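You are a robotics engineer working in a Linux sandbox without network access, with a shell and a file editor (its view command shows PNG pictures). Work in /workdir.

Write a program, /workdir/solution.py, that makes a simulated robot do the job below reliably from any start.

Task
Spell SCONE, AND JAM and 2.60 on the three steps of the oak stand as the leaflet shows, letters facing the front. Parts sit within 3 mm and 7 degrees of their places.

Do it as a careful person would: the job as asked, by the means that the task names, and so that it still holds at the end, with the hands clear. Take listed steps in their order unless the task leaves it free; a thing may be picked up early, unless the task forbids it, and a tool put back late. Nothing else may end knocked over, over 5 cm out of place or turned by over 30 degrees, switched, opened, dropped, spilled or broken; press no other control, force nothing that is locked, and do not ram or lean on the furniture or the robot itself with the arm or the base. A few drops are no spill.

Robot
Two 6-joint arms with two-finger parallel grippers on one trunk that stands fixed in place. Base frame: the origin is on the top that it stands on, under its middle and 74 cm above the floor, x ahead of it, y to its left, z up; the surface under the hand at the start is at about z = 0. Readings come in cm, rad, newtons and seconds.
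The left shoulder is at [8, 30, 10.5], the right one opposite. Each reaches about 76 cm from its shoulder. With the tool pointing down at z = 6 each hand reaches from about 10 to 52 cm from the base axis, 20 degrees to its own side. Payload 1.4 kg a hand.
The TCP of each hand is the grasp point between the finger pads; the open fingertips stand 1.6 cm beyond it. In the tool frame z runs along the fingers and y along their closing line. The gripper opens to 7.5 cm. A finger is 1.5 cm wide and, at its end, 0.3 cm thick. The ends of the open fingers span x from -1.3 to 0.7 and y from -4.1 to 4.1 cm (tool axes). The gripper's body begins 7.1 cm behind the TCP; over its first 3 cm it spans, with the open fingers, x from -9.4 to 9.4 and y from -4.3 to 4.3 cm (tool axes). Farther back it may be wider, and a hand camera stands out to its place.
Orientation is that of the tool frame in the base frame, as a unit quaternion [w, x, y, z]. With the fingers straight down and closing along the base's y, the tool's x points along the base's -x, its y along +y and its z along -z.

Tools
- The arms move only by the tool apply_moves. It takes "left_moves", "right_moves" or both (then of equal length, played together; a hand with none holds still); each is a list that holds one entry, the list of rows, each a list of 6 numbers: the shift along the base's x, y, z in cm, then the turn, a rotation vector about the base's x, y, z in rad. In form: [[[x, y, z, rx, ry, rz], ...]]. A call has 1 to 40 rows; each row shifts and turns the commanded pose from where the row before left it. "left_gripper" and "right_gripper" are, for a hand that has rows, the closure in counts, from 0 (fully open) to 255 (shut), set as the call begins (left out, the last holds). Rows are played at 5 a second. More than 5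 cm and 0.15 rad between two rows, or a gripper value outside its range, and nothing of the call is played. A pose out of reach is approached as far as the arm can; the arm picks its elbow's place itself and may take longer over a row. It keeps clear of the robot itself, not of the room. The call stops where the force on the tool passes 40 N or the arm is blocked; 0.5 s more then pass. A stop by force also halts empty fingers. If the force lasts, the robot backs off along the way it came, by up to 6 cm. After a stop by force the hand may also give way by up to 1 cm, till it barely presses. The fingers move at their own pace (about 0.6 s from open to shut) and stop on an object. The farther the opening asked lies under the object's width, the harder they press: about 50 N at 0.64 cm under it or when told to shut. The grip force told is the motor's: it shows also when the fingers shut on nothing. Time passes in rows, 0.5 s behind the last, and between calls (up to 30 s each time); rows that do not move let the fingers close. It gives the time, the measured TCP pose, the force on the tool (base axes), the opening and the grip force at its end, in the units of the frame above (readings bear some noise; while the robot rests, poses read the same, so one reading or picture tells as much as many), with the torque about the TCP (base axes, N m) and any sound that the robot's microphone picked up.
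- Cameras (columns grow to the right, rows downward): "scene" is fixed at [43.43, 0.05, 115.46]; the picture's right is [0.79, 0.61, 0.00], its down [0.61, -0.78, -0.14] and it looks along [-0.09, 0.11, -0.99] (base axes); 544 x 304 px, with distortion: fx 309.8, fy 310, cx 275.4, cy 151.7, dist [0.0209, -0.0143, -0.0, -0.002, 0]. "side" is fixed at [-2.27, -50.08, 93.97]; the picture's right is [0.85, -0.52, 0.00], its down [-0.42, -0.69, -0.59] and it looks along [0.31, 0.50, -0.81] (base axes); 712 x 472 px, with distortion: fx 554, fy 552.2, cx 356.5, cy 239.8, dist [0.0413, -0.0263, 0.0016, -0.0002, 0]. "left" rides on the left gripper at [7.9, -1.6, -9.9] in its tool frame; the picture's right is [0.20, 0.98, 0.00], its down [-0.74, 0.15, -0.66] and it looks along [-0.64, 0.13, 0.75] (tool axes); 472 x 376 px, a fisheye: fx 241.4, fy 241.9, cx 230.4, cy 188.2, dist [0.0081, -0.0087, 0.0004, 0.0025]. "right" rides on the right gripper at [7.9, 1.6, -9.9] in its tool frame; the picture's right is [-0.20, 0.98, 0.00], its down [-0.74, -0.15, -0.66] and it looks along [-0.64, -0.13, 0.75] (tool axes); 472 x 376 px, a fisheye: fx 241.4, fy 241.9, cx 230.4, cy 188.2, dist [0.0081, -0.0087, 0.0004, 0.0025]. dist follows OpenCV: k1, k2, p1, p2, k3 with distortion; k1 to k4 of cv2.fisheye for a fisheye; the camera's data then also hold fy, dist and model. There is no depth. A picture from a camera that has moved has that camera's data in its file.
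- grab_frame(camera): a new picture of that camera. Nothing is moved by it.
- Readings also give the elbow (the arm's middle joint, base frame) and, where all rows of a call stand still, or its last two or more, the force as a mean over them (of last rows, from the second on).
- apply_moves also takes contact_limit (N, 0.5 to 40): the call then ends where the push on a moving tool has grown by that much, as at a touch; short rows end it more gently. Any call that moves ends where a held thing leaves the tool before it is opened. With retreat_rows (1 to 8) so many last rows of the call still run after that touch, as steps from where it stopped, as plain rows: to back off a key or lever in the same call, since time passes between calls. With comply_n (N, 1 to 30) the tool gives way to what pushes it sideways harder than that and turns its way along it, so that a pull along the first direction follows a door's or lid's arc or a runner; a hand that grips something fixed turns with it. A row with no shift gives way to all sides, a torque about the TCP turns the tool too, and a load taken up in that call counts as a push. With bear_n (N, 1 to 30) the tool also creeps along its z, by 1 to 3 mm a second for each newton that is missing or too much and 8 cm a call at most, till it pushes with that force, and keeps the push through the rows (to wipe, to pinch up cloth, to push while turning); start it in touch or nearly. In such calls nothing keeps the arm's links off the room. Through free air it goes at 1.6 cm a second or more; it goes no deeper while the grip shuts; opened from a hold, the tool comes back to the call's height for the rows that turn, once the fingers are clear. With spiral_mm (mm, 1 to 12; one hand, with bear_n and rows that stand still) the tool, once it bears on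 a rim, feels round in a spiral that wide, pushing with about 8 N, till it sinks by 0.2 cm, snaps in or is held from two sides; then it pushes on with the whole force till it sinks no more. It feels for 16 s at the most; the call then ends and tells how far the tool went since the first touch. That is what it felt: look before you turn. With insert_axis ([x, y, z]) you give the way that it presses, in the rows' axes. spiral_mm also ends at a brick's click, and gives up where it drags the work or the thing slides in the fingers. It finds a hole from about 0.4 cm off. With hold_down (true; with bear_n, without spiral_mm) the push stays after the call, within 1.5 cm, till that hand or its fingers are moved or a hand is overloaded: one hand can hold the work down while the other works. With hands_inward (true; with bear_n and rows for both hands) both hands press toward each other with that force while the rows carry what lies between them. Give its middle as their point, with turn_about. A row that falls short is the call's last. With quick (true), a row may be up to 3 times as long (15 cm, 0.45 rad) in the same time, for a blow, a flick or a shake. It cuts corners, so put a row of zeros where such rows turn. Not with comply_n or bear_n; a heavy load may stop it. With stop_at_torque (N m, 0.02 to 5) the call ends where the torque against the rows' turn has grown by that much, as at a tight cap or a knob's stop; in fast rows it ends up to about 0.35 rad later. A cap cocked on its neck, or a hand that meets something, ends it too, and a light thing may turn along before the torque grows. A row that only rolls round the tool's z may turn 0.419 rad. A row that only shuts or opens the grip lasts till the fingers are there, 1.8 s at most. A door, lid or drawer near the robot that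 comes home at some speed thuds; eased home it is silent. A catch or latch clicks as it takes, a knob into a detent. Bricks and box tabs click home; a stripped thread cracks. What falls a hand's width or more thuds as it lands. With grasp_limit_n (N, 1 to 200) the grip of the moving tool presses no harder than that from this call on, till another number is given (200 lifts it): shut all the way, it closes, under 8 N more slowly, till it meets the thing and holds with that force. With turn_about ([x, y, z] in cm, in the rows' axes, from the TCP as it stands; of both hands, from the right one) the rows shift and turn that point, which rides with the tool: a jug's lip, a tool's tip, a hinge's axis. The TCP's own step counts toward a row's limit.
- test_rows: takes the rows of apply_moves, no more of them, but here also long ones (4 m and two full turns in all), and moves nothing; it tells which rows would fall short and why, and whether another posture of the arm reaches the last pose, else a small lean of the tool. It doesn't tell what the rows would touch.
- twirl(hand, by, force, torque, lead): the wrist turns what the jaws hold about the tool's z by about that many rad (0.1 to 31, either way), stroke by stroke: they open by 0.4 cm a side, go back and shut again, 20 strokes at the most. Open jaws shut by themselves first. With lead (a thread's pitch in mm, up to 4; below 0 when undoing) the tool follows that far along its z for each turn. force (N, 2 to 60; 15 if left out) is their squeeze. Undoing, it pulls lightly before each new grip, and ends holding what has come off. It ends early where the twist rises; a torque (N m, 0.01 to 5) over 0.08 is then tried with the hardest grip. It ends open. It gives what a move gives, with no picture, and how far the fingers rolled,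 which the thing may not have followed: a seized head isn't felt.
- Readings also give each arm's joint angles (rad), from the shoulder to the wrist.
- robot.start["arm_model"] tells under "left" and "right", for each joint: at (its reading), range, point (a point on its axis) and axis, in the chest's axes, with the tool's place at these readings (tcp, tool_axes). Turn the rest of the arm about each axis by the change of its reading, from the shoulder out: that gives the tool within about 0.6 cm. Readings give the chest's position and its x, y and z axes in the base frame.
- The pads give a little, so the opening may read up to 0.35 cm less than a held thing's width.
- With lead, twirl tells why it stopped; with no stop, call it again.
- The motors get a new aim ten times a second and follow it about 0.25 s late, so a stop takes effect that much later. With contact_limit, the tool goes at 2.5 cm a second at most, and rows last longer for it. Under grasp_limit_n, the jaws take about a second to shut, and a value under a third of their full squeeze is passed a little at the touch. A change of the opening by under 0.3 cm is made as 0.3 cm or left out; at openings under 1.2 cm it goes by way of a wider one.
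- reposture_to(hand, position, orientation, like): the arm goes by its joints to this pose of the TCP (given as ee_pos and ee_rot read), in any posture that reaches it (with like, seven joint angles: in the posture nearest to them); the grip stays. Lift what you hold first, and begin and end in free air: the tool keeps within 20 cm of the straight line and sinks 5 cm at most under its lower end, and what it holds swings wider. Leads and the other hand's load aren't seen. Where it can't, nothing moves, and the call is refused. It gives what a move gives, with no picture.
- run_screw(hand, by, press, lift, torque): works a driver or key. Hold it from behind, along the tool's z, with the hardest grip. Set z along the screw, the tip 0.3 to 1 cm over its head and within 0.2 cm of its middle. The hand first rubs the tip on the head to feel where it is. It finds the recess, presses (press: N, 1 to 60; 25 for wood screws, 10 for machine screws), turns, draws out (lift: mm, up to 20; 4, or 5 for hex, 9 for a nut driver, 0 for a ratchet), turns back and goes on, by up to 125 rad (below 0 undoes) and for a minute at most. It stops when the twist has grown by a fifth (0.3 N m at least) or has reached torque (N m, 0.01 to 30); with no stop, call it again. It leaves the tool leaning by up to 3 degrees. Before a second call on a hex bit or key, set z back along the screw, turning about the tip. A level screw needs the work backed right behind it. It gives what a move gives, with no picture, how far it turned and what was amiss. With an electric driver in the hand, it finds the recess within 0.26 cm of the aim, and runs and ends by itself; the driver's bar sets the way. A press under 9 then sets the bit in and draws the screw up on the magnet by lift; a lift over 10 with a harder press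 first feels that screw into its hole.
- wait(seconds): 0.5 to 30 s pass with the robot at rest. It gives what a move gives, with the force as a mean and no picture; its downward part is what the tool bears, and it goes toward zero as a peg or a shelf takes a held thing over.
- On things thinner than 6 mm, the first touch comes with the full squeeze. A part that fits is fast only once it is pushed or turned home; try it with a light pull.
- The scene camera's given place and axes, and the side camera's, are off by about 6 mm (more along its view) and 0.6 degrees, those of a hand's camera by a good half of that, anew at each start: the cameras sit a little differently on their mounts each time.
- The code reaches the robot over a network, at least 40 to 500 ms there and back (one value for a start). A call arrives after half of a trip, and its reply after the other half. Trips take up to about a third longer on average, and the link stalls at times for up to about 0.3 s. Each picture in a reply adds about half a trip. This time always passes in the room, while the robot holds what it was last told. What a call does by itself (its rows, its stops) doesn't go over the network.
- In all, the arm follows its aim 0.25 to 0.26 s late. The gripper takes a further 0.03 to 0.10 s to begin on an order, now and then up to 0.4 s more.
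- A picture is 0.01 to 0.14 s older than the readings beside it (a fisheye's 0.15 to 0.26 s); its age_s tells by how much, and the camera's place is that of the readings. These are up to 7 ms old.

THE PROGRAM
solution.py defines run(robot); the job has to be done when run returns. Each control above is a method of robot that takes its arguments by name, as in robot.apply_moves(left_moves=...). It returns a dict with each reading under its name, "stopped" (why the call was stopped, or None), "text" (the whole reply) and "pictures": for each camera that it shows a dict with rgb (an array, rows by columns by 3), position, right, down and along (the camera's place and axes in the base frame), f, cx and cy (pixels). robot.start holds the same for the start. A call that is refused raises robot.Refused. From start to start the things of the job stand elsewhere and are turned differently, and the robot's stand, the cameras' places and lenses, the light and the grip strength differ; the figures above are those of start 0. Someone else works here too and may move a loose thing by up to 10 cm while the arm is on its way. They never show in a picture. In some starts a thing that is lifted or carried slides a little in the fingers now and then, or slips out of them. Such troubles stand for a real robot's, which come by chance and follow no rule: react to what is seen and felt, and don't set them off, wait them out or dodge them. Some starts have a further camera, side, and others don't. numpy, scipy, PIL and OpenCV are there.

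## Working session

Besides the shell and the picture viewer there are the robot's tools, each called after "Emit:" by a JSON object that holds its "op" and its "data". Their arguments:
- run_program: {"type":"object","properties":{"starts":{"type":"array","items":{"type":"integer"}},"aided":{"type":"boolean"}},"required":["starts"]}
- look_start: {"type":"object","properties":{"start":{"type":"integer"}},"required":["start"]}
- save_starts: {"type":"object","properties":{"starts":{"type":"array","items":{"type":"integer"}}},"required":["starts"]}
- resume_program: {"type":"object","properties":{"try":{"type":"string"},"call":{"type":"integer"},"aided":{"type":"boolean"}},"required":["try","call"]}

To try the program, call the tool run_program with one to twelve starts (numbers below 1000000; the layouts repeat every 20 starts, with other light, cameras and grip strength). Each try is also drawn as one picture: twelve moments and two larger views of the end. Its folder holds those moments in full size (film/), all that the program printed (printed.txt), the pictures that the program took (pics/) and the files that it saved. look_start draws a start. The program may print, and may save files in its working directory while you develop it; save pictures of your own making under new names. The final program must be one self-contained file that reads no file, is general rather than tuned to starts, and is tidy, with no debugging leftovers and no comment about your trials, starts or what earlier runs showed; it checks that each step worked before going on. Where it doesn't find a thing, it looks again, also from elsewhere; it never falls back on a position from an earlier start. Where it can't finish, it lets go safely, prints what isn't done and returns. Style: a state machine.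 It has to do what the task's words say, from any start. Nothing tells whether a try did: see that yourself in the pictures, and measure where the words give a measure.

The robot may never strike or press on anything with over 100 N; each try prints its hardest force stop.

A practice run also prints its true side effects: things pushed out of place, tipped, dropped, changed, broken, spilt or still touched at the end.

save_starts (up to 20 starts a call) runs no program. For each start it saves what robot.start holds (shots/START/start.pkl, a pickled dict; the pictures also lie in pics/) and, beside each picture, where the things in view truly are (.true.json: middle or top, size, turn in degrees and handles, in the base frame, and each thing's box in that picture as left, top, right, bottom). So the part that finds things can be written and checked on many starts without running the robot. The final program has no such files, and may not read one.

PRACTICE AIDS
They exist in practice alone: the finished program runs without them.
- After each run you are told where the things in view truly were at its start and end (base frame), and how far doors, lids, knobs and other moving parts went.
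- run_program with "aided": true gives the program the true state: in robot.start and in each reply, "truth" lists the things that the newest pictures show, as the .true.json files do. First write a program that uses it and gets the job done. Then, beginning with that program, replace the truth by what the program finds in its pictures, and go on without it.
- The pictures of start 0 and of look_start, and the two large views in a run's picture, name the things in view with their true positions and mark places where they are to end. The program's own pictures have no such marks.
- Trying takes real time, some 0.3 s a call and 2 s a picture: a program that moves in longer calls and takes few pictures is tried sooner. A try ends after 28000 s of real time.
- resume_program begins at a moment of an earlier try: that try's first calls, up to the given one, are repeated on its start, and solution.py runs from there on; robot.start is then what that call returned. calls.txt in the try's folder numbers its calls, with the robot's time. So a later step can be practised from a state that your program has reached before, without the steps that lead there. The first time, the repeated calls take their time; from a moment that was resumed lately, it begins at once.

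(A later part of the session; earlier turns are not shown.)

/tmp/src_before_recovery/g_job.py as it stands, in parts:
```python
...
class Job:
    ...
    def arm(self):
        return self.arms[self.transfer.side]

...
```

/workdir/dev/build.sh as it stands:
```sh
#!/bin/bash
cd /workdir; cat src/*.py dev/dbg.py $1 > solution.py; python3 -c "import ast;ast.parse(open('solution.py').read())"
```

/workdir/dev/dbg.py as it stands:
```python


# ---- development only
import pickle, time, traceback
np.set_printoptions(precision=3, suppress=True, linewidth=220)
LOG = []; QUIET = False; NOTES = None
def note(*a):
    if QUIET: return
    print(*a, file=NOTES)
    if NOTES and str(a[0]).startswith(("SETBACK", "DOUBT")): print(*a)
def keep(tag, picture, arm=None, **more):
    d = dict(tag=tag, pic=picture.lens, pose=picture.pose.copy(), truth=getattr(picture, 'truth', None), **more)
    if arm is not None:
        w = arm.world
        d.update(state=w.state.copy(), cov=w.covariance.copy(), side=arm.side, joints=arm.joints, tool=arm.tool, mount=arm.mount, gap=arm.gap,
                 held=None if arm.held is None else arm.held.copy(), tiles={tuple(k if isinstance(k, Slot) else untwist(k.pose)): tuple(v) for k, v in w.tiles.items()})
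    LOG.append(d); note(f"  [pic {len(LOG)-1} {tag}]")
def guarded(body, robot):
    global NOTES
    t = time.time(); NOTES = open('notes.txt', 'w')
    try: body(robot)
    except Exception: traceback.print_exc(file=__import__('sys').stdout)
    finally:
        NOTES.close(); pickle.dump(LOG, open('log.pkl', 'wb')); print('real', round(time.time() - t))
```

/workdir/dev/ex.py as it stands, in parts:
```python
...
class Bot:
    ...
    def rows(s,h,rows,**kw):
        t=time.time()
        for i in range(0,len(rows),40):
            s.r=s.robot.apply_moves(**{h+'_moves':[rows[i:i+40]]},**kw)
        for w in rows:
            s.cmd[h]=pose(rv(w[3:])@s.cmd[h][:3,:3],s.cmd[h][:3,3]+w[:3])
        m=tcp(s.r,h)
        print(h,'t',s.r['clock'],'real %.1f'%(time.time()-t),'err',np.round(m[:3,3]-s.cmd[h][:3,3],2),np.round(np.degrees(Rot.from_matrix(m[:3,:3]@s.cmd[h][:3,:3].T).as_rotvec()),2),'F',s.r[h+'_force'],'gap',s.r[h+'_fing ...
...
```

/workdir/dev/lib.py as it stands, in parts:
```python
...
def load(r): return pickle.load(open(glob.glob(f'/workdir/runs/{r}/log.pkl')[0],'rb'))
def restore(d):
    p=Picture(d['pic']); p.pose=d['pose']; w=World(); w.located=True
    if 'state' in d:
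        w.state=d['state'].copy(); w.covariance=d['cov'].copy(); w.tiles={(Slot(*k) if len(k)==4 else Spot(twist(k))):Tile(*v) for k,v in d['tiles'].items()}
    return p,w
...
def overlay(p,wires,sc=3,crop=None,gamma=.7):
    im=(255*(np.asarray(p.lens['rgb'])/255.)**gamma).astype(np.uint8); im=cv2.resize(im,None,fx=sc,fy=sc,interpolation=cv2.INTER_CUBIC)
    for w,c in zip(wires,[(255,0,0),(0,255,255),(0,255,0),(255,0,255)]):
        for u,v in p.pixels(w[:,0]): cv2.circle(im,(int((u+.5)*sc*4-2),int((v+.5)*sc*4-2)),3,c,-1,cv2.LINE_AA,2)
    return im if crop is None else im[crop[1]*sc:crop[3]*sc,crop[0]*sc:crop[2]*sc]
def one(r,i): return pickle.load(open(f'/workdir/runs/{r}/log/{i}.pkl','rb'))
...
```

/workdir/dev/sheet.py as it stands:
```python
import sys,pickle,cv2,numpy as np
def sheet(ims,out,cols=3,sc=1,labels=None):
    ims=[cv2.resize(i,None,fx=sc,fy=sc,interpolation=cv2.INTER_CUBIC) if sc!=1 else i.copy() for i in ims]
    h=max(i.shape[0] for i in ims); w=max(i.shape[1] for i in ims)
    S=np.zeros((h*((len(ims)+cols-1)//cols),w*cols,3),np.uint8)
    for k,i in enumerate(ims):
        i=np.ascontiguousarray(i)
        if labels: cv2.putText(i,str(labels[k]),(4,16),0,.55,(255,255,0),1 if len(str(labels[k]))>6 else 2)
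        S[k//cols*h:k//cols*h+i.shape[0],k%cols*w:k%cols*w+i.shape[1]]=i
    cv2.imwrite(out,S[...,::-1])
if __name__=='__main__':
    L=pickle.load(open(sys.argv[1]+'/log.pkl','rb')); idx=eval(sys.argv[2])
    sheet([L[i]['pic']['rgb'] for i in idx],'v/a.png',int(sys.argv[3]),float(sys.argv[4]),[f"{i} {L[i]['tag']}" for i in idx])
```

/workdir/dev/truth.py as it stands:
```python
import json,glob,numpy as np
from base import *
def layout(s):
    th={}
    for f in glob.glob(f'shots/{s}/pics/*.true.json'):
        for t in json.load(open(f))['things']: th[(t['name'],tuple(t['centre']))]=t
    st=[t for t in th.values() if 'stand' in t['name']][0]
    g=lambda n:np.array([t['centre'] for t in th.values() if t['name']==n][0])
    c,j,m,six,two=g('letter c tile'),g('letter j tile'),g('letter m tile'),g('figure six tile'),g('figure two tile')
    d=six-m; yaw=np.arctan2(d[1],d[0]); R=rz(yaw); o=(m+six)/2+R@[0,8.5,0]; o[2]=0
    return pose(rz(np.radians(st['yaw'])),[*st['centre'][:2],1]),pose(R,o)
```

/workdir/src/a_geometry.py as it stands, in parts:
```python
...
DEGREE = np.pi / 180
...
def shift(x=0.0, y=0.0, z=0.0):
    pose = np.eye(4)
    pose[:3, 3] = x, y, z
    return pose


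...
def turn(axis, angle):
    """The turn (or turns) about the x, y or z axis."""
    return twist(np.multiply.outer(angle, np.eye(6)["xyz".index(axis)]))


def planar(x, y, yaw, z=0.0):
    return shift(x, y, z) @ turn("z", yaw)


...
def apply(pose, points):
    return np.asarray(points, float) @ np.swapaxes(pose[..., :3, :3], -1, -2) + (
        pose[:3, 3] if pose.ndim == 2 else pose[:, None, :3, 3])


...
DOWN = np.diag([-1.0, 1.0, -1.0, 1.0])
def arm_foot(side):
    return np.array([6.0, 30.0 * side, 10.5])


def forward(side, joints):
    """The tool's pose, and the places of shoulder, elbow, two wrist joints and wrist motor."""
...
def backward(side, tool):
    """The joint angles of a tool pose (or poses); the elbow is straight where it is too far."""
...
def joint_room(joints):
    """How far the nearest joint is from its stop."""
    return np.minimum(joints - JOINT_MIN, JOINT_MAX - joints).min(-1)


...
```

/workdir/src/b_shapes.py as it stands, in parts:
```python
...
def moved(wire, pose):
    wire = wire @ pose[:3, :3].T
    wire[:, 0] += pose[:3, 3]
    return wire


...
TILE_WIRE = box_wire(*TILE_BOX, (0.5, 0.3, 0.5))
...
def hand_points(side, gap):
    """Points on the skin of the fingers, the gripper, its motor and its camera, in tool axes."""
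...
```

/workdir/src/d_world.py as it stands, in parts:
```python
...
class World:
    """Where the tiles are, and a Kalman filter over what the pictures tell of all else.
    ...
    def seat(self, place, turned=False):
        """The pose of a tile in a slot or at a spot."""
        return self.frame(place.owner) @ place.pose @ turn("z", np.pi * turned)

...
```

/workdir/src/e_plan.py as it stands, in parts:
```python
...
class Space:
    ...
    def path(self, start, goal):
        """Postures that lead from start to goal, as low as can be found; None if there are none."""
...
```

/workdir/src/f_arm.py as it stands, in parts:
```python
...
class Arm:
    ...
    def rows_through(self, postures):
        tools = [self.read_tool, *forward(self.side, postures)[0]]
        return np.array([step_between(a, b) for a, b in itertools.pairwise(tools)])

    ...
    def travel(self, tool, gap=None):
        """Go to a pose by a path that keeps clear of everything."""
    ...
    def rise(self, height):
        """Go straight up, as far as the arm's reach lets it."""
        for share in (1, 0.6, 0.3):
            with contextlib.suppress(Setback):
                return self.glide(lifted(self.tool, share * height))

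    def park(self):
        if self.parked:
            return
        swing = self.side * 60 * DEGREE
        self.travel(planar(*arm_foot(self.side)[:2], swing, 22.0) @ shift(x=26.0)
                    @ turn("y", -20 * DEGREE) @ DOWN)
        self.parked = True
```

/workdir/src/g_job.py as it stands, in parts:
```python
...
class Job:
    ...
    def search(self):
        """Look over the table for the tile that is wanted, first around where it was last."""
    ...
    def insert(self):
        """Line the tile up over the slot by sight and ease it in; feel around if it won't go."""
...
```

```bash
cd /workdir; f=runs/014_start61/notes.txt; for p in 192 350 512 520 658 313; do n=$(grep -n "pic $p " $f | cut -d: -f1); sed -n "$((n-4)),$((n+14))p" $f | grep -vE "stand n=|path" | cut -c1-190; echo; done
```

```text
  > 21 rows t=1253.9 gap=6.63 F=[ 0.4 -0.4  1.4] {'right_gripper': 30}  [ 24.096 -34.056   8.734]
   board n=461 share=0.56 blur=1.5 [-0.004 -0.     0.002  0.102 -0.093  0.11 ]
  [pic 192 glance]
   tile n=124 near=45 far=62 [ 0.002  0.052 -0.022  0.048  0.174 -0.135]
  > 27 rows t=1260.9 gap=6.63 F=[0.5 0.  0.3]   [ 23.89  -33.96    8.595]
   board n=454 share=0.56 blur=0.7 [-0.001 -0.001 -0.001  0.025 -0.039  0.038]
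  [pic 193 glance]
  > 40 rows t=1269.6 gap=6.63 F=[0.4 0.1 0.7]   [ 23.878 -33.968   8.571]
  > 36 rows t=1277.7 gap=6.63 F=[0.9 0.  0.9]   [ 23.888 -33.968   8.571]
  > 36 rows t=1285.8 gap=6.63 F=[ 0.1  0.  -0.1]   [ 23.888 -33.968   8.571]
   off [ 0.03   0.332  0.53  -2.572  3.107 -5.235] [ 0.1  0.  -0.1]
  > 3 rows t=1287.7 gap=0.0 F=[-0.3  0.3  0. ] {'right_gripper': 255}  [ 23.93  -33.852   8.581]
  > 3 rows t=1289.6 gap=6.6 F=[ 0.7  0.9 -0.8] {'right_gripper': 30}  [ 23.918 -33.945   8.632]
setback: the fingers missed the tile
STATE regroup
  > 8 rows t=1292.1 gap=6.6 F=[ 0.4  0.8 -0.4]   [ 23.645 -34.743  11.98 ]

STATE gather
  > 15 rows t=2475.6 gap=6.66 F=[1.1 1.1 0.7] {'left_gripper': 30}  [23.99  41.88   6.565]
   board n=430 share=0.50 blur=4.6 [ 0.01   0.007 -0.004 -0.243  0.359  0.022]
  [pic 350 glance]
   tile n=126 near=42 far=82 [-0.052 -0.016 -0.089  0.032  0.115 -0.016]
  > 8 rows t=2477.8 gap=6.66 F=[ 1.2  0.2 -0.8]   [23.98  41.451  6.225]
   board n=425 share=0.51 blur=1.1 [-0.001  0.001 -0.001 -0.002  0.01  -0.001]
  [pic 351 glance]
  > 11 rows t=2479.9 gap=6.66 F=[0.9 0.2 0.4]   [23.965 41.439  6.23 ]
  > 18 rows t=2484.4 gap=6.66 F=[-0.6  0.5 -0.2]   [24.006 41.428  6.201]
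   off [ 0.037  0.089  0.089 -2.052 -0.39  -2.958] [-0.6  0.5 -0.2]
  > 3 rows t=2486.3 gap=0.0 F=[ 1.  -0.4 -0.4] {'left_gripper': 255}  [24.016 41.378  6.142]
  > 3 rows t=2488.6 gap=6.6 F=[0.6 0.5 0.3] {'left_gripper': 30}  [24.006 41.358  6.221]
setback: the fingers missed the tile
STATE regroup
  > 8 rows t=2491.1 gap=6.6 F=[ 0.3 -1.1 -0.5]   [23.87  42.047  9.632]
STATE choose
STATE search

  > 11 rows t=3810.8 gap=1.79 F=[-0.2  0.1 -0.8] {'left_gripper': 193}  [15.114 17.289 11.635]
   board n=789 share=0.53 blur=0.4 [-0.001  0.    -0.001 -0.018  0.024  0.026]
  [pic 512 glance]
   tile n=127 near=39 far=43 [ 0.026  0.028 -0.008 -0.119  0.009  0.053]
  > 31 rows t=3812.8 gap=1.79 F=[ 0.4 -0.1  0.7]   [15.122 17.264 11.654]
   board n=790 share=0.53 blur=0.4 [-0.    -0.     0.     0.003  0.019  0.019]
  [pic 513 glance]
  > 23 rows t=3815.6 gap=1.79 F=[ 0.5 -0.3  0.3]   [15.119 17.243 11.664]
  > 22 rows t=3820.1 gap=1.79 F=[-0.1 -0.2 -0.4]   [15.109 17.243 11.665]
  > 28 rows t=3826.6 gap=1.79 F=[-0.2  0.1 -0.5]   [15.109 17.243 11.665]
  > 28 rows t=3833.1 gap=1.79 F=[ 0.5 -0.4 -0.1]   [15.109 17.243 11.665]
  > 27 rows t=3839.4 gap=1.79 F=[ 0.4  0.4 -0.1]   [15.109 17.243 11.665]
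   off [-0.557  0.27  -0.356 -5.389 -3.389 -6.089] [ 0.4  0.4 -0.1]
  > 3 rows t=3841.1 gap=0.0 F=[0.2 0.2 0. ] {'left_gripper': 255}  [15.118 17.263 11.675]
  > 3 rows t=3842.8 gap=1.79 F=[-0.1 -0.4  0. ] {'left_gripper': 193}  [15.118 17.263 11.675]
setback: the fingers missed the tile

  > 26 rows t=3885.0 gap=1.79 F=[-0.2 -1.4  0.6] {'left_gripper': 193}  [10.86  21.059  6.706]
   board n=441 share=0.57 blur=0.6 [ 0.    -0.002 -0.002  0.01   0.009  0.036]
  [pic 520 glance]
   tile n=129 near=85 far=102 [-0.042 -0.022  0.056 -0.004 -0.053 -0.004]
  > 32 rows t=3893.1 gap=1.79 F=[-0.9 -0.9 -0.2]   [11.665 20.324  5.744]
  > 31 rows t=3897.8 gap=1.79 F=[ 0.3 -0.2  0.6]   [11.675 20.334  5.734]
   board n=905 share=0.34 blur=0.5 [-0.003  0.005 -0.001 -0.083 -0.163  0.076]
  [pic 521 glance]
  > 34 rows t=3906.3 gap=1.79 F=[-0.1 -0.2 -0.1]   [11.887 20.181  5.939]
  > 33 rows t=3913.0 gap=1.79 F=[ 0.4 -0.5  0.2]   [11.887 20.181  5.929]
  > 32 rows t=3920.3 gap=1.79 F=[-0.3 -0.7 -0.2]   [11.887 20.181  5.929]
  > 32 rows t=3927.6 gap=1.79 F=[ 0.2  0.4 -0.5]   [11.887 20.181  5.929]
  > 31 rows t=3934.7 gap=1.79 F=[-0.5 -0.1  0.3]   [11.887 20.181  5.929]
  > 31 rows t=3941.8 gap=1.79 F=[ 0.1 -0.1 -0.1]   [11.887 20.181  5.929]
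   off [-0.419  0.377 -0.943 -0.519 -5.249 -4.233] [ 0.1 -0.1 -0.1]
  > 3 rows t=3943.5 gap=0.0 F=[0.6 0.4 0.4] {'left_gripper': 255}  [11.887 20.181  5.929]

  > 16 rows t=5040.7 gap=1.79 F=[-0.4  0.8  0.5] {'right_gripper': 193}  [ 19.431 -20.235  10.486]
   board n=766 share=0.53 blur=0.7 [-0.001  0.009 -0.003 -0.351 -0.041  0.182]
  [pic 658 glance]
   tile n=88 near=60 far=67 [-0.017  0.018  0.051  0.242  0.099 -0.295]
  > 13 rows t=5043.0 gap=1.79 F=[ 0.1 -0.2  1. ]   [ 19.476 -20.151  10.677]
   board n=752 share=0.54 blur=0.4 [ 0.     0.     0.001 -0.009  0.024  0.04 ]
  [pic 659 glance]
  > 20 rows t=5044.7 gap=1.79 F=[0.8 0.  0.4]   [ 19.463 -20.163  10.696]
  > 39 rows t=5053.4 gap=1.79 F=[ 1.1 -0.5 -0.2]   [ 19.428 -20.126  10.601]
   off [ 0.209  0.019  0.111 -7.394 -3.57  -4.228] [ 1.1 -0.5 -0.2]
  > 3 rows t=5055.1 gap=0.0 F=[ 0.   0.  -1.2] {'right_gripper': 255}  [ 19.419 -20.117  10.603]
  > 3 rows t=5056.8 gap=1.79 F=[-0.5  0.3 -0.1] {'right_gripper': 193}  [ 19.419 -20.117  10.603]
setback: the fingers missed the tile
STATE regroup
  > 7 rows t=5059.1 gap=1.79 F=[-0.2  0.   0.4]   [ 19.585 -20.596  14.089]
STATE choose

  > 10 rows t=2100.2 gap=6.63 F=[0.  0.5 0. ] {'left_gripper': 30}  [18.71  18.797 10.17 ]
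   board n=939 share=0.54 blur=0.5 [ 0.001  0.    -0.    -0.03   0.009  0.064]
  [pic 313 glance]
   tile n=130 near=53 far=66 [-0.01   0.025  0.014  0.369 -0.054 -0.019]
  > 31 rows t=2102.1 gap=6.63 F=[-0.9  0.1  0.1]   [18.725 18.809 10.136]
   board n=938 share=0.55 blur=0.4 [-0.    -0.    -0.    -0.006 -0.     0.043]
  [pic 314 glance]
  > 22 rows t=2108.1 gap=6.63 F=[-0.8 -0.3  1. ]   [18.725 18.81  10.124]
  > 22 rows t=2113.4 gap=6.63 F=[0.  0.  0.2]   [18.725 18.81  10.124]
  > 28 rows t=2119.9 gap=6.63 F=[-0.8  0.1 -0.2]   [18.605 18.399  8.786]
  > 28 rows t=2126.4 gap=6.63 F=[ 0.6  0.1 -0.3]   [18.512 18.27   8.322]
  > 28 rows t=2132.9 gap=6.63 F=[-0.7  0.1 -0.5]   [18.522 18.26   8.333]
   off [ 0.197  0.372  0.421 -5.136  1.368 -4.344] [-0.7  0.1 -0.5]
  > 3 rows t=2134.8 gap=0.0 F=[0.2 0.5 0.3] {'left_gripper': 255}  [18.481 18.239  8.355]
  > 3 rows t=2136.7 gap=6.58 F=[ 0.3  0.2 -0.1] {'left_gripper': 30}  [18.491 18.249  8.365]
setback: the fingers missed the tile
```

```bash
cd /workdir; export OMP_NUM_THREADS=1 OPENBLAS_NUM_THREADS=1; cat > dev/v_pics.py <<'E'
import sys; sys.path.insert(0,'dev')
from lib import *
r=sys.argv[1]; ims=[];lab=[]
for i in eval(sys.argv[2]):
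    d=one(r,i); p,w=restore(d)
    sp=[moved(TILE_WIRE,w.seat(s)) for s in w.tiles if isinstance(s,Spot)]
    ims.append(overlay(p,[np.vstack(sp)] if sp else [],2,(110,30,360,250),.9)); lab.append(str(i))
sheet(ims,'v/a.png',4,1,lab)
E
python3 dev/v_pics.py 014_start61 "[192,193,350,351,512,513,520,521,658,659,313,314]"
```

```text
(no output)
```

View /workdir/v/a.png

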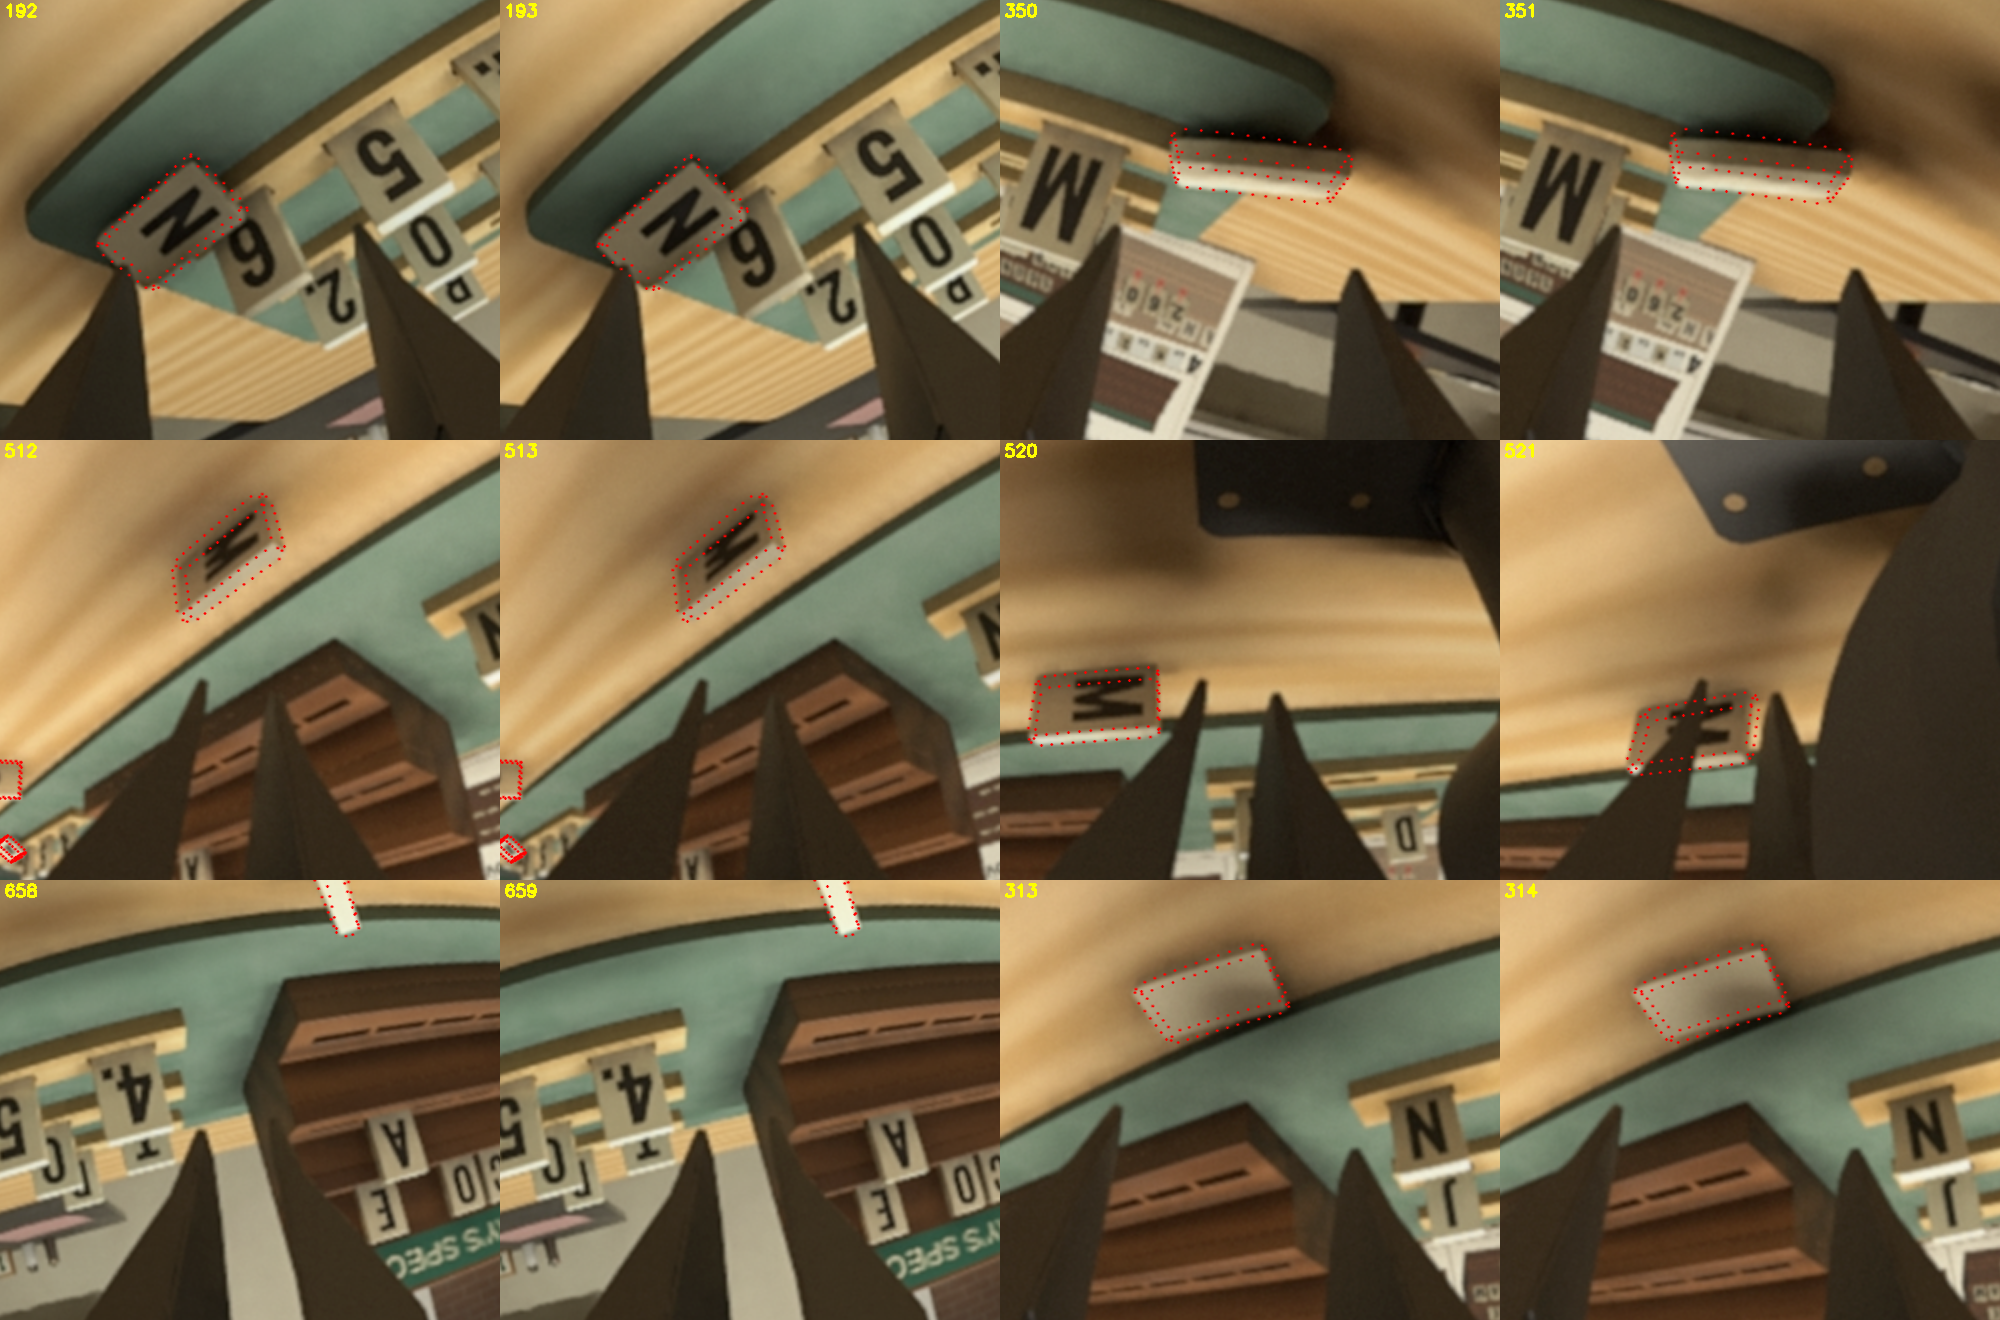

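```bash
cd /workdir; grep -n "1260\.\|1269\.\|3812\.\|3815\." runs/014_start61/calls.txt | cut -c1-400 | head; cut -c1-300 runs/014_start61/calls.txt | sed -E 's/[0-9.]+//g' | sort | uniq -c | sort -rn | head; grep -h "blocked" runs/014_start6*/printed.txt | sort | uniq -c | cut -c1-330 | head -20; cat dev/feas.py | head -50
```

```text
447:447 1260.9 s apply_moves
449:449 1269.6 s apply_moves
1262:1262 3812.8 s apply_moves
1264:1264 3815.6 s apply_moves
   1541   s apply_moves
   1062   s grab_frame
      1 Setback in gather: the hand was stopped on its way: stopped in row 13 (right hand): the arm was blocked (arm near the robot's body); the commanded pose is now the measured one
      1 Setback in gather: the hand was stopped on its way: stopped in row 19 (right hand): the arm was blocked (arm near the robot's body); the commanded pose is now the measured one
      1 Setback in gather: the hand was stopped on its way: stopped in row 21 (left hand): the arm was blocked (arm near the other arm); the commanded pose is now the measured one
      1 Setback in gather: the hand was stopped on its way: stopped in row 3 (right hand): the arm was blocked (arm near the robot's body); the commanded pose is now the measured one
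      1 Setback in gather: the hand was stopped on its way: stopped in row 35 (left hand): the arm was blocked (arm near the other arm); the commanded pose is now the measured one
      1 Setback in gather: the hand was stopped on its way: stopped in row 36 (left hand): the arm was blocked (arm near the robot's body); the commanded pose is now the measured one
      1 Setback in gather: the hand was stopped on its way: stopped in row 7 (left hand): the arm was blocked (arm near the robot's body); the commanded pose is now the measured one
      1 Setback in gather: the hand was stopped: stopped in row 38 (left hand): the arm was blocked (arm near the robot's body); the commanded pose is now the measured one
import sys; sys.path.insert(0,'dev')
from base import *
from truth import layout
def handpts(h,gap):
    P=[]; zs=[1.6,0,-1,-3,-5,-6.3]; xb=[-.6,-2.2,-3.2,-5.2,-9.4,-9.4]; th=[.25,.5,.75,1.5,2.3,2.3]
    for z in np.arange(1.6,-6.4,-.4):
        b=np.interp(-z,-np.array(zs),xb); t=np.interp(-z,-np.array(zs),th)
        for x in np.linspace(b,.7,2+int((.7-b)/2)):
            for s in(-1,1): P.append([x,s*(gap/2+t),z])
    for x in np.linspace(-9.4,.8,6):
        for y in np.linspace(-4.3,4.3,9):
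            P.append([x,y,-7.1]); P.append([x,y*.85,-6.4]); P.append([x,y,-8.5])
    for z in np.arange(-9,-22,-2.5):
        for a in np.arange(0,6.28,.78): P.append([-4.4+3.2*np.cos(a),3.2*np.sin(a),z])
    for x,z in[(7.3,-10.9),(8.7,-9.5),(10.1,-10.9),(8.7,-12.3),(5,-11.2),(2,-11.5)]:
        for y in(-1.1,0,1.1): P.append([x,y-SIDE[h]*1.8,z])
    return np.array(P)
def dist(P,B):
    lo=np.array([b[0] for b in B]);hi=np.array([b[1] for b in B])
    d=np.maximum(lo-P[:,None],P[:,None]-hi); return (np.linalg.norm(np.maximum(d,0),axis=2)+np.minimum(d.max(2),0)).min()
SB=[([-14.5,y,0],[14.5,8.3,z]) for y,z in[(-8.3,2.6),(-3.1,6.4),(2.1,10.2),(7.3,19.6)]]
def grip(sg,tau,over=1.2):
    R=rz(np.pi*(sg>0))@ry(-tau)@DOWN   # tile frame: origin foot centre; camera on sg*X
    tip=np.array([0,0,5.6-over]); return pose(R,tip-R@[0,0,1.6])
RACK=dict(S=(35.2,8.5),C=(-22.8,8.5),O=(22.8,8.5),N=(-22.8,-8.5),E=(-29,0),A=(-29,8.5),n=(-29,-8.5),D=(-35.2,0),J=(-22.8,0),a=(-35.2,8.5),M=(-35.2,-8.5)); RACK.update({'2':(35.2,0),'6':(35.2,-8.5),'0':(29,0)})
JOB=[(c,2,k-2) for k,c in enumerate('SCONE')]+[(c,1,k-3) for k,c in enumerate('AnD JaM') if c!=' ']+[(c,0,k-1) for k,c in enumerate('260')]
up=lambda z:pose(np.eye(3),[0,0,z])
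if __name__=='__main__':
  for s in [1,0,3,5,6,7,8,9,10,12,15,17]:
    S,BD=layout(s); print(s,np.round(S[:2,3]),round(np.degrees(np.arctan2(S[1,0],S[0,0]))))
    for c,row,k in JOB:
        h='left' if RACK[c][0]<0 else 'right'; hp=handpts(h,1.3)
        A=BD@pose(np.eye(3),[*RACK[c],1]); Z=S@pose(np.eye(3),[k*3.8,-5.7+5.2*row,2.6+3.8*row-1.2]); o=''
        for sg in(-1,1):
            ok=[]
            for tau in range(-30,61,5):
                g=grip(sg,np.radians(tau))
                m1=min(margin(ik(h,A@up(z)@g)) for z in(0,2)); m2=min(margin(ik(h,Z@up(z)@g)) for z in(0,1.7))
                if min(m1,m2)<.05: continue
                c1=dist(xf(inv(S)@A@g,hp),SB); c2=dist(xf(inv(S)@Z@up(.5)@g,hp),SB)
                if c1>.5: ok.append((tau,c2))
            good=[t for t,c in ok if c>-.35]
            o+=(f' {"-+"[sg>0]}{good[0]}..{good[-1]}' if good else (f' {"-+"[sg>0]}({ok[0][0]}:{ok[0][1]:.1f})' if ok else ''))
        print(f'  {c}{h[0]}:{o or " NONE"};',end='')
    print()
```

```bash
cd /workdir; cat > dev/x_test.py <<'E'


def run(robot):
    import pickle
    world = World(); arm = Arm(robot, world, "left"); out = []
    rng = np.random.default_rng(1); t0 = time.time()
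    def ask(q):
        steps = np.linspace(arm.joints, q, 21)[1:]
        r = robot.test_rows(left_moves=[arm.rows_through(steps).tolist()])
        return steps, r
    n = 0
    while n < 14:
        p = rng.uniform((5, 0, 1), (30, 40, 12))
        swing = np.arctan2(*(p - arm_foot(1))[1::-1])
        tool = shift(*p) @ turn("z", swing) @ turn("y", rng.uniform(-1, .6)) @ turn("x", rng.uniform(-.8, .8)) @ turn("z", rng.uniform(-2, 2)) @ DOWN
        q = backward(1, tool)
        if joint_room(q) < .04: continue
        n += 1; steps, r = ask(q)
        print(p.round(1), q.round(2), {k: v for k, v in r.items() if k not in ("pictures", "truth")} if n == 1 else r["text"])
    print(time.time() - t0)
E
dev/build.sh dev/x_test.py
```

```text
(no output)
```

Emit:
{"op": "run_program", "data": {"starts": [0]}}

```text
start 0: the program ran to its end; ended at 3 s after 14 calls; force stops 0; side effects: none; picture: runs/015_start0/film.png
truly, at the start (base frame, cm): oak letter stand middle [34.6, -4.0, 10.8], turned -171.0 degrees; letter a tile middle [45.2, 36.1, 3.8], turned -90.0 degrees; letter a tile middle [45.2, 29.9, 3.8], turned -90.0 degrees; letter c tile middle [45.2, 23.7, 3.8], turned -90.0 degrees; letter d tile middle [36.7, 36.1, 3.8], turned -90.0 degrees; letter e tile middle [36.7, 29.9, 3.8], turned -90.0 degrees; letter j tile middle [36.7, 23.7, 3.8], turned -90.0 degrees; letter m tile middle [28.2, 36.1, 3.8], turned -90.0 degrees; letter n tile middle [28.2, 29.9, 3.8], turned -90.0 degrees; letter n tile middle [28.2, 23.7, 3.8], turned -90.0 degrees; letter o tile middle [45.1, -21.9, 3.8], turned -90.0 degrees; letter s tile middle [45.1, -34.3, 3.8], turned -90.0 degrees; figure nought tile middle [36.6, -28.1, 3.8], turned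 -90.0 degrees; figure two tile middle [36.6, -34.3, 3.8], turned -90.0 degrees; figure six tile middle [28.1, -34.3, 3.8], turned -90.0 degrees; letter r tile middle [45.1, -28.1, 3.8], turned -90.0 degrees
truly, at the end (base frame, cm): oak letter stand middle [34.6, -4.0, 10.8], turned -171.0 degrees; letter a tile middle [45.2, 36.1, 3.8], turned -90.0 degrees; letter a tile middle [45.2, 29.9, 3.8], turned -90.0 degrees; letter c tile middle [45.2, 23.7, 3.8], turned -90.0 degrees; letter d tile middle [36.7, 36.1, 3.8], turned -90.0 degrees; letter e tile middle [36.7, 29.9, 3.8], turned -90.0 degrees; letter j tile middle [36.7, 23.7, 3.8], turned -90.0 degrees; letter m tile middle [28.2, 36.1, 3.8], turned -90.0 degrees; letter n tile middle [28.2, 29.9, 3.8], turned -90.0 degrees; letter n tile middle [28.2, 23.7, 3.8], turned -90.0 degrees; letter o tile middle [45.1, -21.9, 3.8], turned -90.0 degrees; letter s tile middle [45.1, -34.3, 3.8], turned -90.0 degrees; figure nought tile middle [36.6, -28.1, 3.8], turned -90.0 degrees; figure two tile middle [36.6, -34.3, 3.8], turned -90.0 degrees; figure six tile middle [28.1, -34.3, 3.8], turned -90.0 degrees; letter r tile middle [45.1, -28.1, 3.8], turned -90.0 degrees
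left mount 0.71 [-0.001  0.001  0.002  0.067 -0.151  0.213]
[17.8 38.   2.6] [-0.74  0.29  2.14  1.25  1.34 -0.43] {'stopped': None, 'text': 'every row is in reach', 'every row is in reach': ''}
[25.7 16.4  7. ] [ 1.01 -0.69  2.74  0.3   2.29  0.46] every row is in reach
[13.2 31.5  4.3] [-1.03 -0.54  2.61  1.37  1.   -1.38] left hand would fall short: row 18, 19, 20 (row 18: the arm would meet the robot's body; short by 1.1 cm and 0.035 rad; no clear posture reaches the last pose from here)
[10.1 10.5  9.3] [ 0.94 -0.85  2.62  0.87  1.33  1.55] every row is in reach
[29. 29.  7.] [-0.62 -0.17  2.51  0.75  0.82  1.08] every row is in reach
[17.9  4.6  7.9] [1.09 0.25 1.73 1.4  1.76 1.63] every row is in reach
[19.8 10.4 10.2] [ 0.81 -0.19  2.09  1.06  1.56  0.87] every row is in reach
[11.9  0.3  8.1] [ 1.69  0.5   1.57  1.39  2.03 -0.52] left hand would fall short: row 20 (row 20: the arm would meet the robot's body; short by 1.5 cm and 0.087 rad; no clear posture reaches the last pose from here; it does with the tool turned by [-0.052, 0.506, 0.105] rad about the base axes)
[27.4 16.9  7.5] [ 0.58 -1.01  2.95  0.24  1.87  1.7 ] every row is in reach
[25.7 35.4  8.3] [ 0.37 -0.39  2.5   0.81  2.27 -0.46] every row is in reach
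[25.8  2.5 10.1] [ 0.93 -0.25  2.29  0.36  1.36 -0.75] every row is in reach
[22.3  7.1  5.4] [ 0.67 -0.49  2.78 -0.05  0.96 -0.5 ] every row is in reach
[ 7.6 25.3  5.2] [ 1.65 -0.46  2.54  1.3   1.73  0.15] left hand would fall short: row 17, 18, 19, 20 (row 17: the arm would meet the robot's body; short by 1.6 cm and 0.07 rad; no clear posture reaches the last pose from here)
[26.7 25.3  9.9] [ 0.55 -0.55  2.4   0.88  1.78 -0.91] every row is in reach
3.3136374950408936
```

```bash
cd /workdir; cat > dev/x_test.py <<'E'


def run(robot):
    import pickle
    world = World(); left, right = Arm(robot, world, "left"), Arm(robot, world, "right"); left.other, right.other = right, left
    seed = int(robot.start["pictures"]["left"]["f"] * 1000); rng = np.random.default_rng(seed); t0 = time.time(); out = []
    global QUIET; QUIET = True
    for arm, gap in ((left, 2.0), (right, 6.6)):
        s = arm.side
        arm.other.rise(9); arm.other.park()
        arm.travel(planar(*arm_foot(s)[:2], s * 10 * DEGREE, 28.0) @ shift(x=28.0) @ turn("y", -40 * DEGREE) @ DOWN, gap)
        n = 0
        while n < 550:
            p = rng.uniform((2, -25, 0.5), (32, 55, 16)) if n % 3 == 0 else np.array([6, 30, 0]) + rng.uniform((0, -20, .5), (22, 20, 14))
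            p = p * (1, s, 1)
            swing = np.arctan2(*(p - arm_foot(s))[1::-1])
            tool = shift(*p) @ turn("z", swing) @ turn("y", rng.uniform(-1, .9)) @ turn("x", rng.uniform(-1, 1)) @ turn("z", rng.uniform(-2, 2)) @ DOWN
            q = backward(s, tool)
            if joint_room(q) < .04 or np.abs(forward(s, q)[0] - tool).max() > .01: continue
            n += 1; steps = np.linspace(arm.joints, q, 41)[1:]
            r = robot.test_rows(**{f"{arm.name}_moves": [arm.rows_through(steps).tolist()]})
            out.append((s, arm.gap, arm.other.joints, steps, r["text"]))
    pickle.dump(out, open("rows.pkl", "wb")); print(time.time() - t0)
E
dev/build.sh dev/x_test.py
```

```text
(no output)
```

Emit:
{"op": "run_program", "data": {"starts": [1,2]}}

```text
start 1: the program ran to its end; ended at 425 s after 1106 calls; force stops 0; side effects: none; picture: runs/016_start1/film.png
truly, at the start (base frame, cm): oak letter stand middle [34.0, 0.0, 10.8], turned -90.0 degrees; letter a tile middle [45.0, 35.2, 3.8], turned -90.0 degrees; letter a tile middle [45.0, 29.0, 3.8], turned -90.0 degrees; letter c tile middle [45.0, 22.8, 3.8], turned -90.0 degrees; letter d tile middle [36.5, 35.2, 3.8], turned -90.0 degrees; letter e tile middle [36.5, 29.0, 3.8], turned -90.0 degrees; letter j tile middle [36.5, 22.8, 3.8], turned -90.0 degrees; letter m tile middle [28.0, 35.2, 3.8], turned -90.0 degrees; letter n tile middle [28.0, 29.0, 3.8], turned -90.0 degrees; letter n tile middle [28.0, 22.8, 3.8], turned -90.0 degrees; letter o tile middle [45.0, -22.8, 3.8], turned -90.0 degrees; letter s tile middle [45.0, -35.2, 3.8], turned -90.0 degrees; figure nought tile middle [36.5, -29.0, 3.8], turned -90.0 degrees; figure two tile middle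 [36.5, -35.2, 3.8], turned -90.0 degrees; figure six tile middle [28.0, -35.2, 3.8], turned -90.0 degrees; letter r tile middle [45.0, -29.0, 3.8], turned -90.0 degrees
truly, at the end (base frame, cm): oak letter stand middle [34.0, 0.0, 10.8], turned -90.0 degrees; letter a tile middle [45.0, 35.2, 3.8], turned -90.0 degrees; letter a tile middle [45.0, 29.0, 3.8], turned -90.0 degrees; letter c tile middle [45.0, 22.8, 3.8], turned -90.0 degrees; letter d tile middle [36.5, 35.2, 3.8], turned -90.0 degrees; letter e tile middle [36.5, 29.0, 3.8], turned -90.0 degrees; letter j tile middle [36.5, 22.8, 3.8], turned -90.0 degrees; letter m tile middle [28.0, 35.2, 3.8], turned -90.0 degrees; letter n tile middle [28.0, 29.0, 3.8], turned -90.0 degrees; letter n tile middle [28.0, 22.8, 3.8], turned -90.0 degrees; letter o tile middle [45.0, -22.8, 3.8], turned -90.0 degrees; letter s tile middle [45.0, -35.2, 3.8], turned -90.0 degrees; figure nought tile middle [36.5, -29.0, 3.8], turned -90.0 degrees; figure two tile middle [36.5, -35.2, 3.8], turned -90.0 degrees; figure six tile middle [28.0, -35.2, 3.8], turned -90.0 degrees; figure five tile middle [28.0, -29.0, 3.8], turned -90.0 degrees
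left mount 0.77 [ 0.001 -0.001  0.    -0.331 -0.199  0.159]
right mount 0.76 [-0.003  0.002  0.     0.421 -0.132 -0.095]
421.45956444740295

start 2: the program ran to its end; ended at 179 s after 1106 calls; force stops 0; side effects: none; picture: runs/016_start2/film.png
truly, at the start (base frame, cm): oak letter stand middle [33.7, 1.3, 10.8], turned -91.0 degrees; letter a tile middle [45.1, 36.3, 3.8], turned -91.0 degrees; letter a tile middle [45.0, 30.1, 3.8], turned -91.0 degrees; letter c tile middle [44.9, 23.9, 3.8], turned -91.0 degrees; letter d tile middle [36.6, 36.4, 3.8], turned -91.0 degrees; letter e tile middle [36.5, 30.2, 3.8], turned -91.0 degrees; letter j tile middle [36.4, 24.0, 3.8], turned -91.0 degrees; letter m tile middle [28.1, 36.5, 3.8], turned -91.0 degrees; letter n tile middle [28.0, 30.3, 3.8], turned -91.0 degrees; letter n tile middle [27.9, 24.1, 3.8], turned -91.0 degrees; letter o tile middle [44.3, -21.7, 3.8], turned -91.0 degrees; letter s tile middle [44.2, -34.1, 3.8], turned -91.0 degrees; figure nought tile middle [35.8, -27.8, 3.8], turned -91.0 degrees; figure two tile middle [35.7, -34.0, 3.8], turned -91.0 degrees; figure six tile middle [27.2, -33.8, 3.8], turned -91.0 degrees; letter r tile middle [44.3, -27.9, 3.8], turned -91.0 degrees
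truly, at the end (base frame, cm): oak letter stand middle [33.7, 1.3, 10.8], turned -91.0 degrees; letter a tile middle [45.1, 36.3, 3.8], turned -91.0 degrees; letter a tile middle [45.0, 30.1, 3.8], turned -91.0 degrees; letter c tile middle [44.9, 23.9, 3.8], turned -91.0 degrees; letter d tile middle [36.6, 36.4, 3.8], turned -91.0 degrees; letter e tile middle [36.5, 30.2, 3.8], turned -91.0 degrees; letter j tile middle [36.4, 24.0, 3.8], turned -91.0 degrees; letter m tile middle [28.1, 36.5, 3.8], turned -91.0 degrees; letter n tile middle [28.0, 30.3, 3.8], turned -91.0 degrees; letter n tile middle [27.9, 24.1, 3.8], turned -91.0 degrees; letter o tile middle [44.3, -21.7, 3.8], turned -91.0 degrees; letter s tile middle [44.2, -34.1, 3.8], turned -91.0 degrees; figure nought tile middle [35.8, -27.8, 3.8], turned -91.0 degrees; figure two tile middle [35.7, -34.0, 3.8], turned -91.0 degrees; figure six tile middle [27.2, -33.8, 3.8], turned -91.0 degrees; figure five tile middle [27.3, -27.6, 3.8], turned -91.0 degrees
left mount 0.71 [ 0.002  0.001  0.001 -0.049 -0.1   -0.145]
right mount 0.78 [-0.001  0.     0.001  0.008  0.029 -0.169]
231.75059175491333
```

```bash
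cd /workdir; export OMP_NUM_THREADS=1 OPENBLAS_NUM_THREADS=1; cat > dev/a_self.py <<'E'
import sys,re; sys.path.insert(0,'dev')
from lib import *
D=pickle.load(open('runs/016_start1/rows.pkl','rb'))+pickle.load(open('runs/016_start2/rows.pkl','rb'))
why=Counter(); hit=[]; free=[]
for s,gap,other,steps,text in D:
    m=re.search(r'\(row (\d+): ([^;]*);',text)
    if not m: why[text[:40]]+=1; free+=[(s,gap,q) for q in steps[[-1,-3,-6]]]; continue
    k=int(m[1])-1; why[m[2]]+=1
    if 'body' in m[2] or 'meet' in m[2]: hit.append((s,gap,steps[k],m[2])); free+=[(s,gap,steps[k-2])]
if __name__=='__main__':
  print(why); print(Counter(re.sub(r'[-\d.]+','',t[4]).replace(', ','')[:150] for t in D).most_common(12))
  import matplotlib
E
python3 dev/a_self.py
```

```text
Counter({'every row is in reach': 1648, "the arm would meet the robot's body": 548, 'the arm would meet the other arm': 4})
[('every row is in reach', 1648), ("right hand would fall short: row  (row : the arm would meet the robot's body; short by  cm and  rad; no clear posture reaches the last pose from here;", 161), ("left hand would fall short: row  (row : the arm would meet the robot's body; short by  cm and  rad; no clear posture reaches the last pose from here; ", 142), ("right hand would fall short: row  (row : the arm would meet the robot's body; short by  cm and  rad; no clear posture reaches the last pose from here)", 131), ("left hand would fall short: row  (row : the arm would meet the robot's body; short by  cm and  rad; no clear posture reaches the last pose from here)", 106), ("left hand would fall short: row  (row : the arm would meet the robot's body; short by  cm and  rad; another posture of the arm reaches the last pose)", 6), ('left hand would fall short: row  (row : the arm would meet the other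 arm; short by  cm and  rad; no clear posture reaches the last pose from here; it ', 2), ('left hand would fall short: row  (row : the arm would meet the other arm; short by  cm and  rad; another posture of the arm reaches the last pose)', 2), ("right hand would fall short: row  (row : the arm would meet the robot's body; short by  cm and  rad; another posture of the arm reaches the last pose)", 2)]Traceback (most recent call last):
  File "/workdir/dev/a_self.py", line 12, in <module>
    import matplotlib
ModuleNotFoundError: No module named 'matplotlib'
```

```bash
cd /workdir; export OMP_NUM_THREADS=1 OPENBLAS_NUM_THREADS=1; cat > dev/a_self2.py <<'E'
import sys; sys.path.insert(0,'dev')
from a_self import *
def seg(P,a,b):
    t=np.clip((P-a)@(b-a)/((b-a)@(b-a)),0,1); return np.linalg.norm(P-a-t[:,None]*(b-a),axis=1)
def feats(s,gap,q):
    tool,ch=forward(s,q); hp=hand_points(s,gap); P=apply(tool,hp); f=arm_foot(s)
    a=seg(P,f*(1,1,0),f); b=seg(P,ch[0],ch[1]); c=np.hypot(P[:,0],P[:,1])
    return [a.min(),b.min(),c.min()],[hp[a.argmin()],hp[b.argmin()],hp[c.argmin()]],[P[a.argmin()],P[b.argmin()],P[c.argmin()]]
H=[feats(*h[:3]) for h in hit if 'body' in h[3]]; F=np.array([feats(*f)[0] for f in free]); HF=np.array([h[0] for h in H])
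if __name__=='__main__':
  S=np.full((700,1400,3),255,np.uint8)
  for X,col in((F,(0,160,0)),(HF,(0,0,255))):
    for a,b,c in X:
        if c>16: cv2.circle(S,(int(a*35),int(700-b*35)),2,col,-1)
        if a>13 and b>11: cv2.circle(S,(700+int(c*35),int(700-a*15)),2,col,-1)
  for k in range(0,20,2): cv2.putText(S,str(k),(k*35,695),0,.4,(0,0,0)); cv2.putText(S,str(k),(0,700-k*35),0,.4,(0,0,0)); cv2.putText(S,str(k),(700+k*35,695),0,.4,(0,0,0))
  cv2.imwrite('v/a.png',S)
E
python3 dev/a_self2.py
```

```text
(no output)
```

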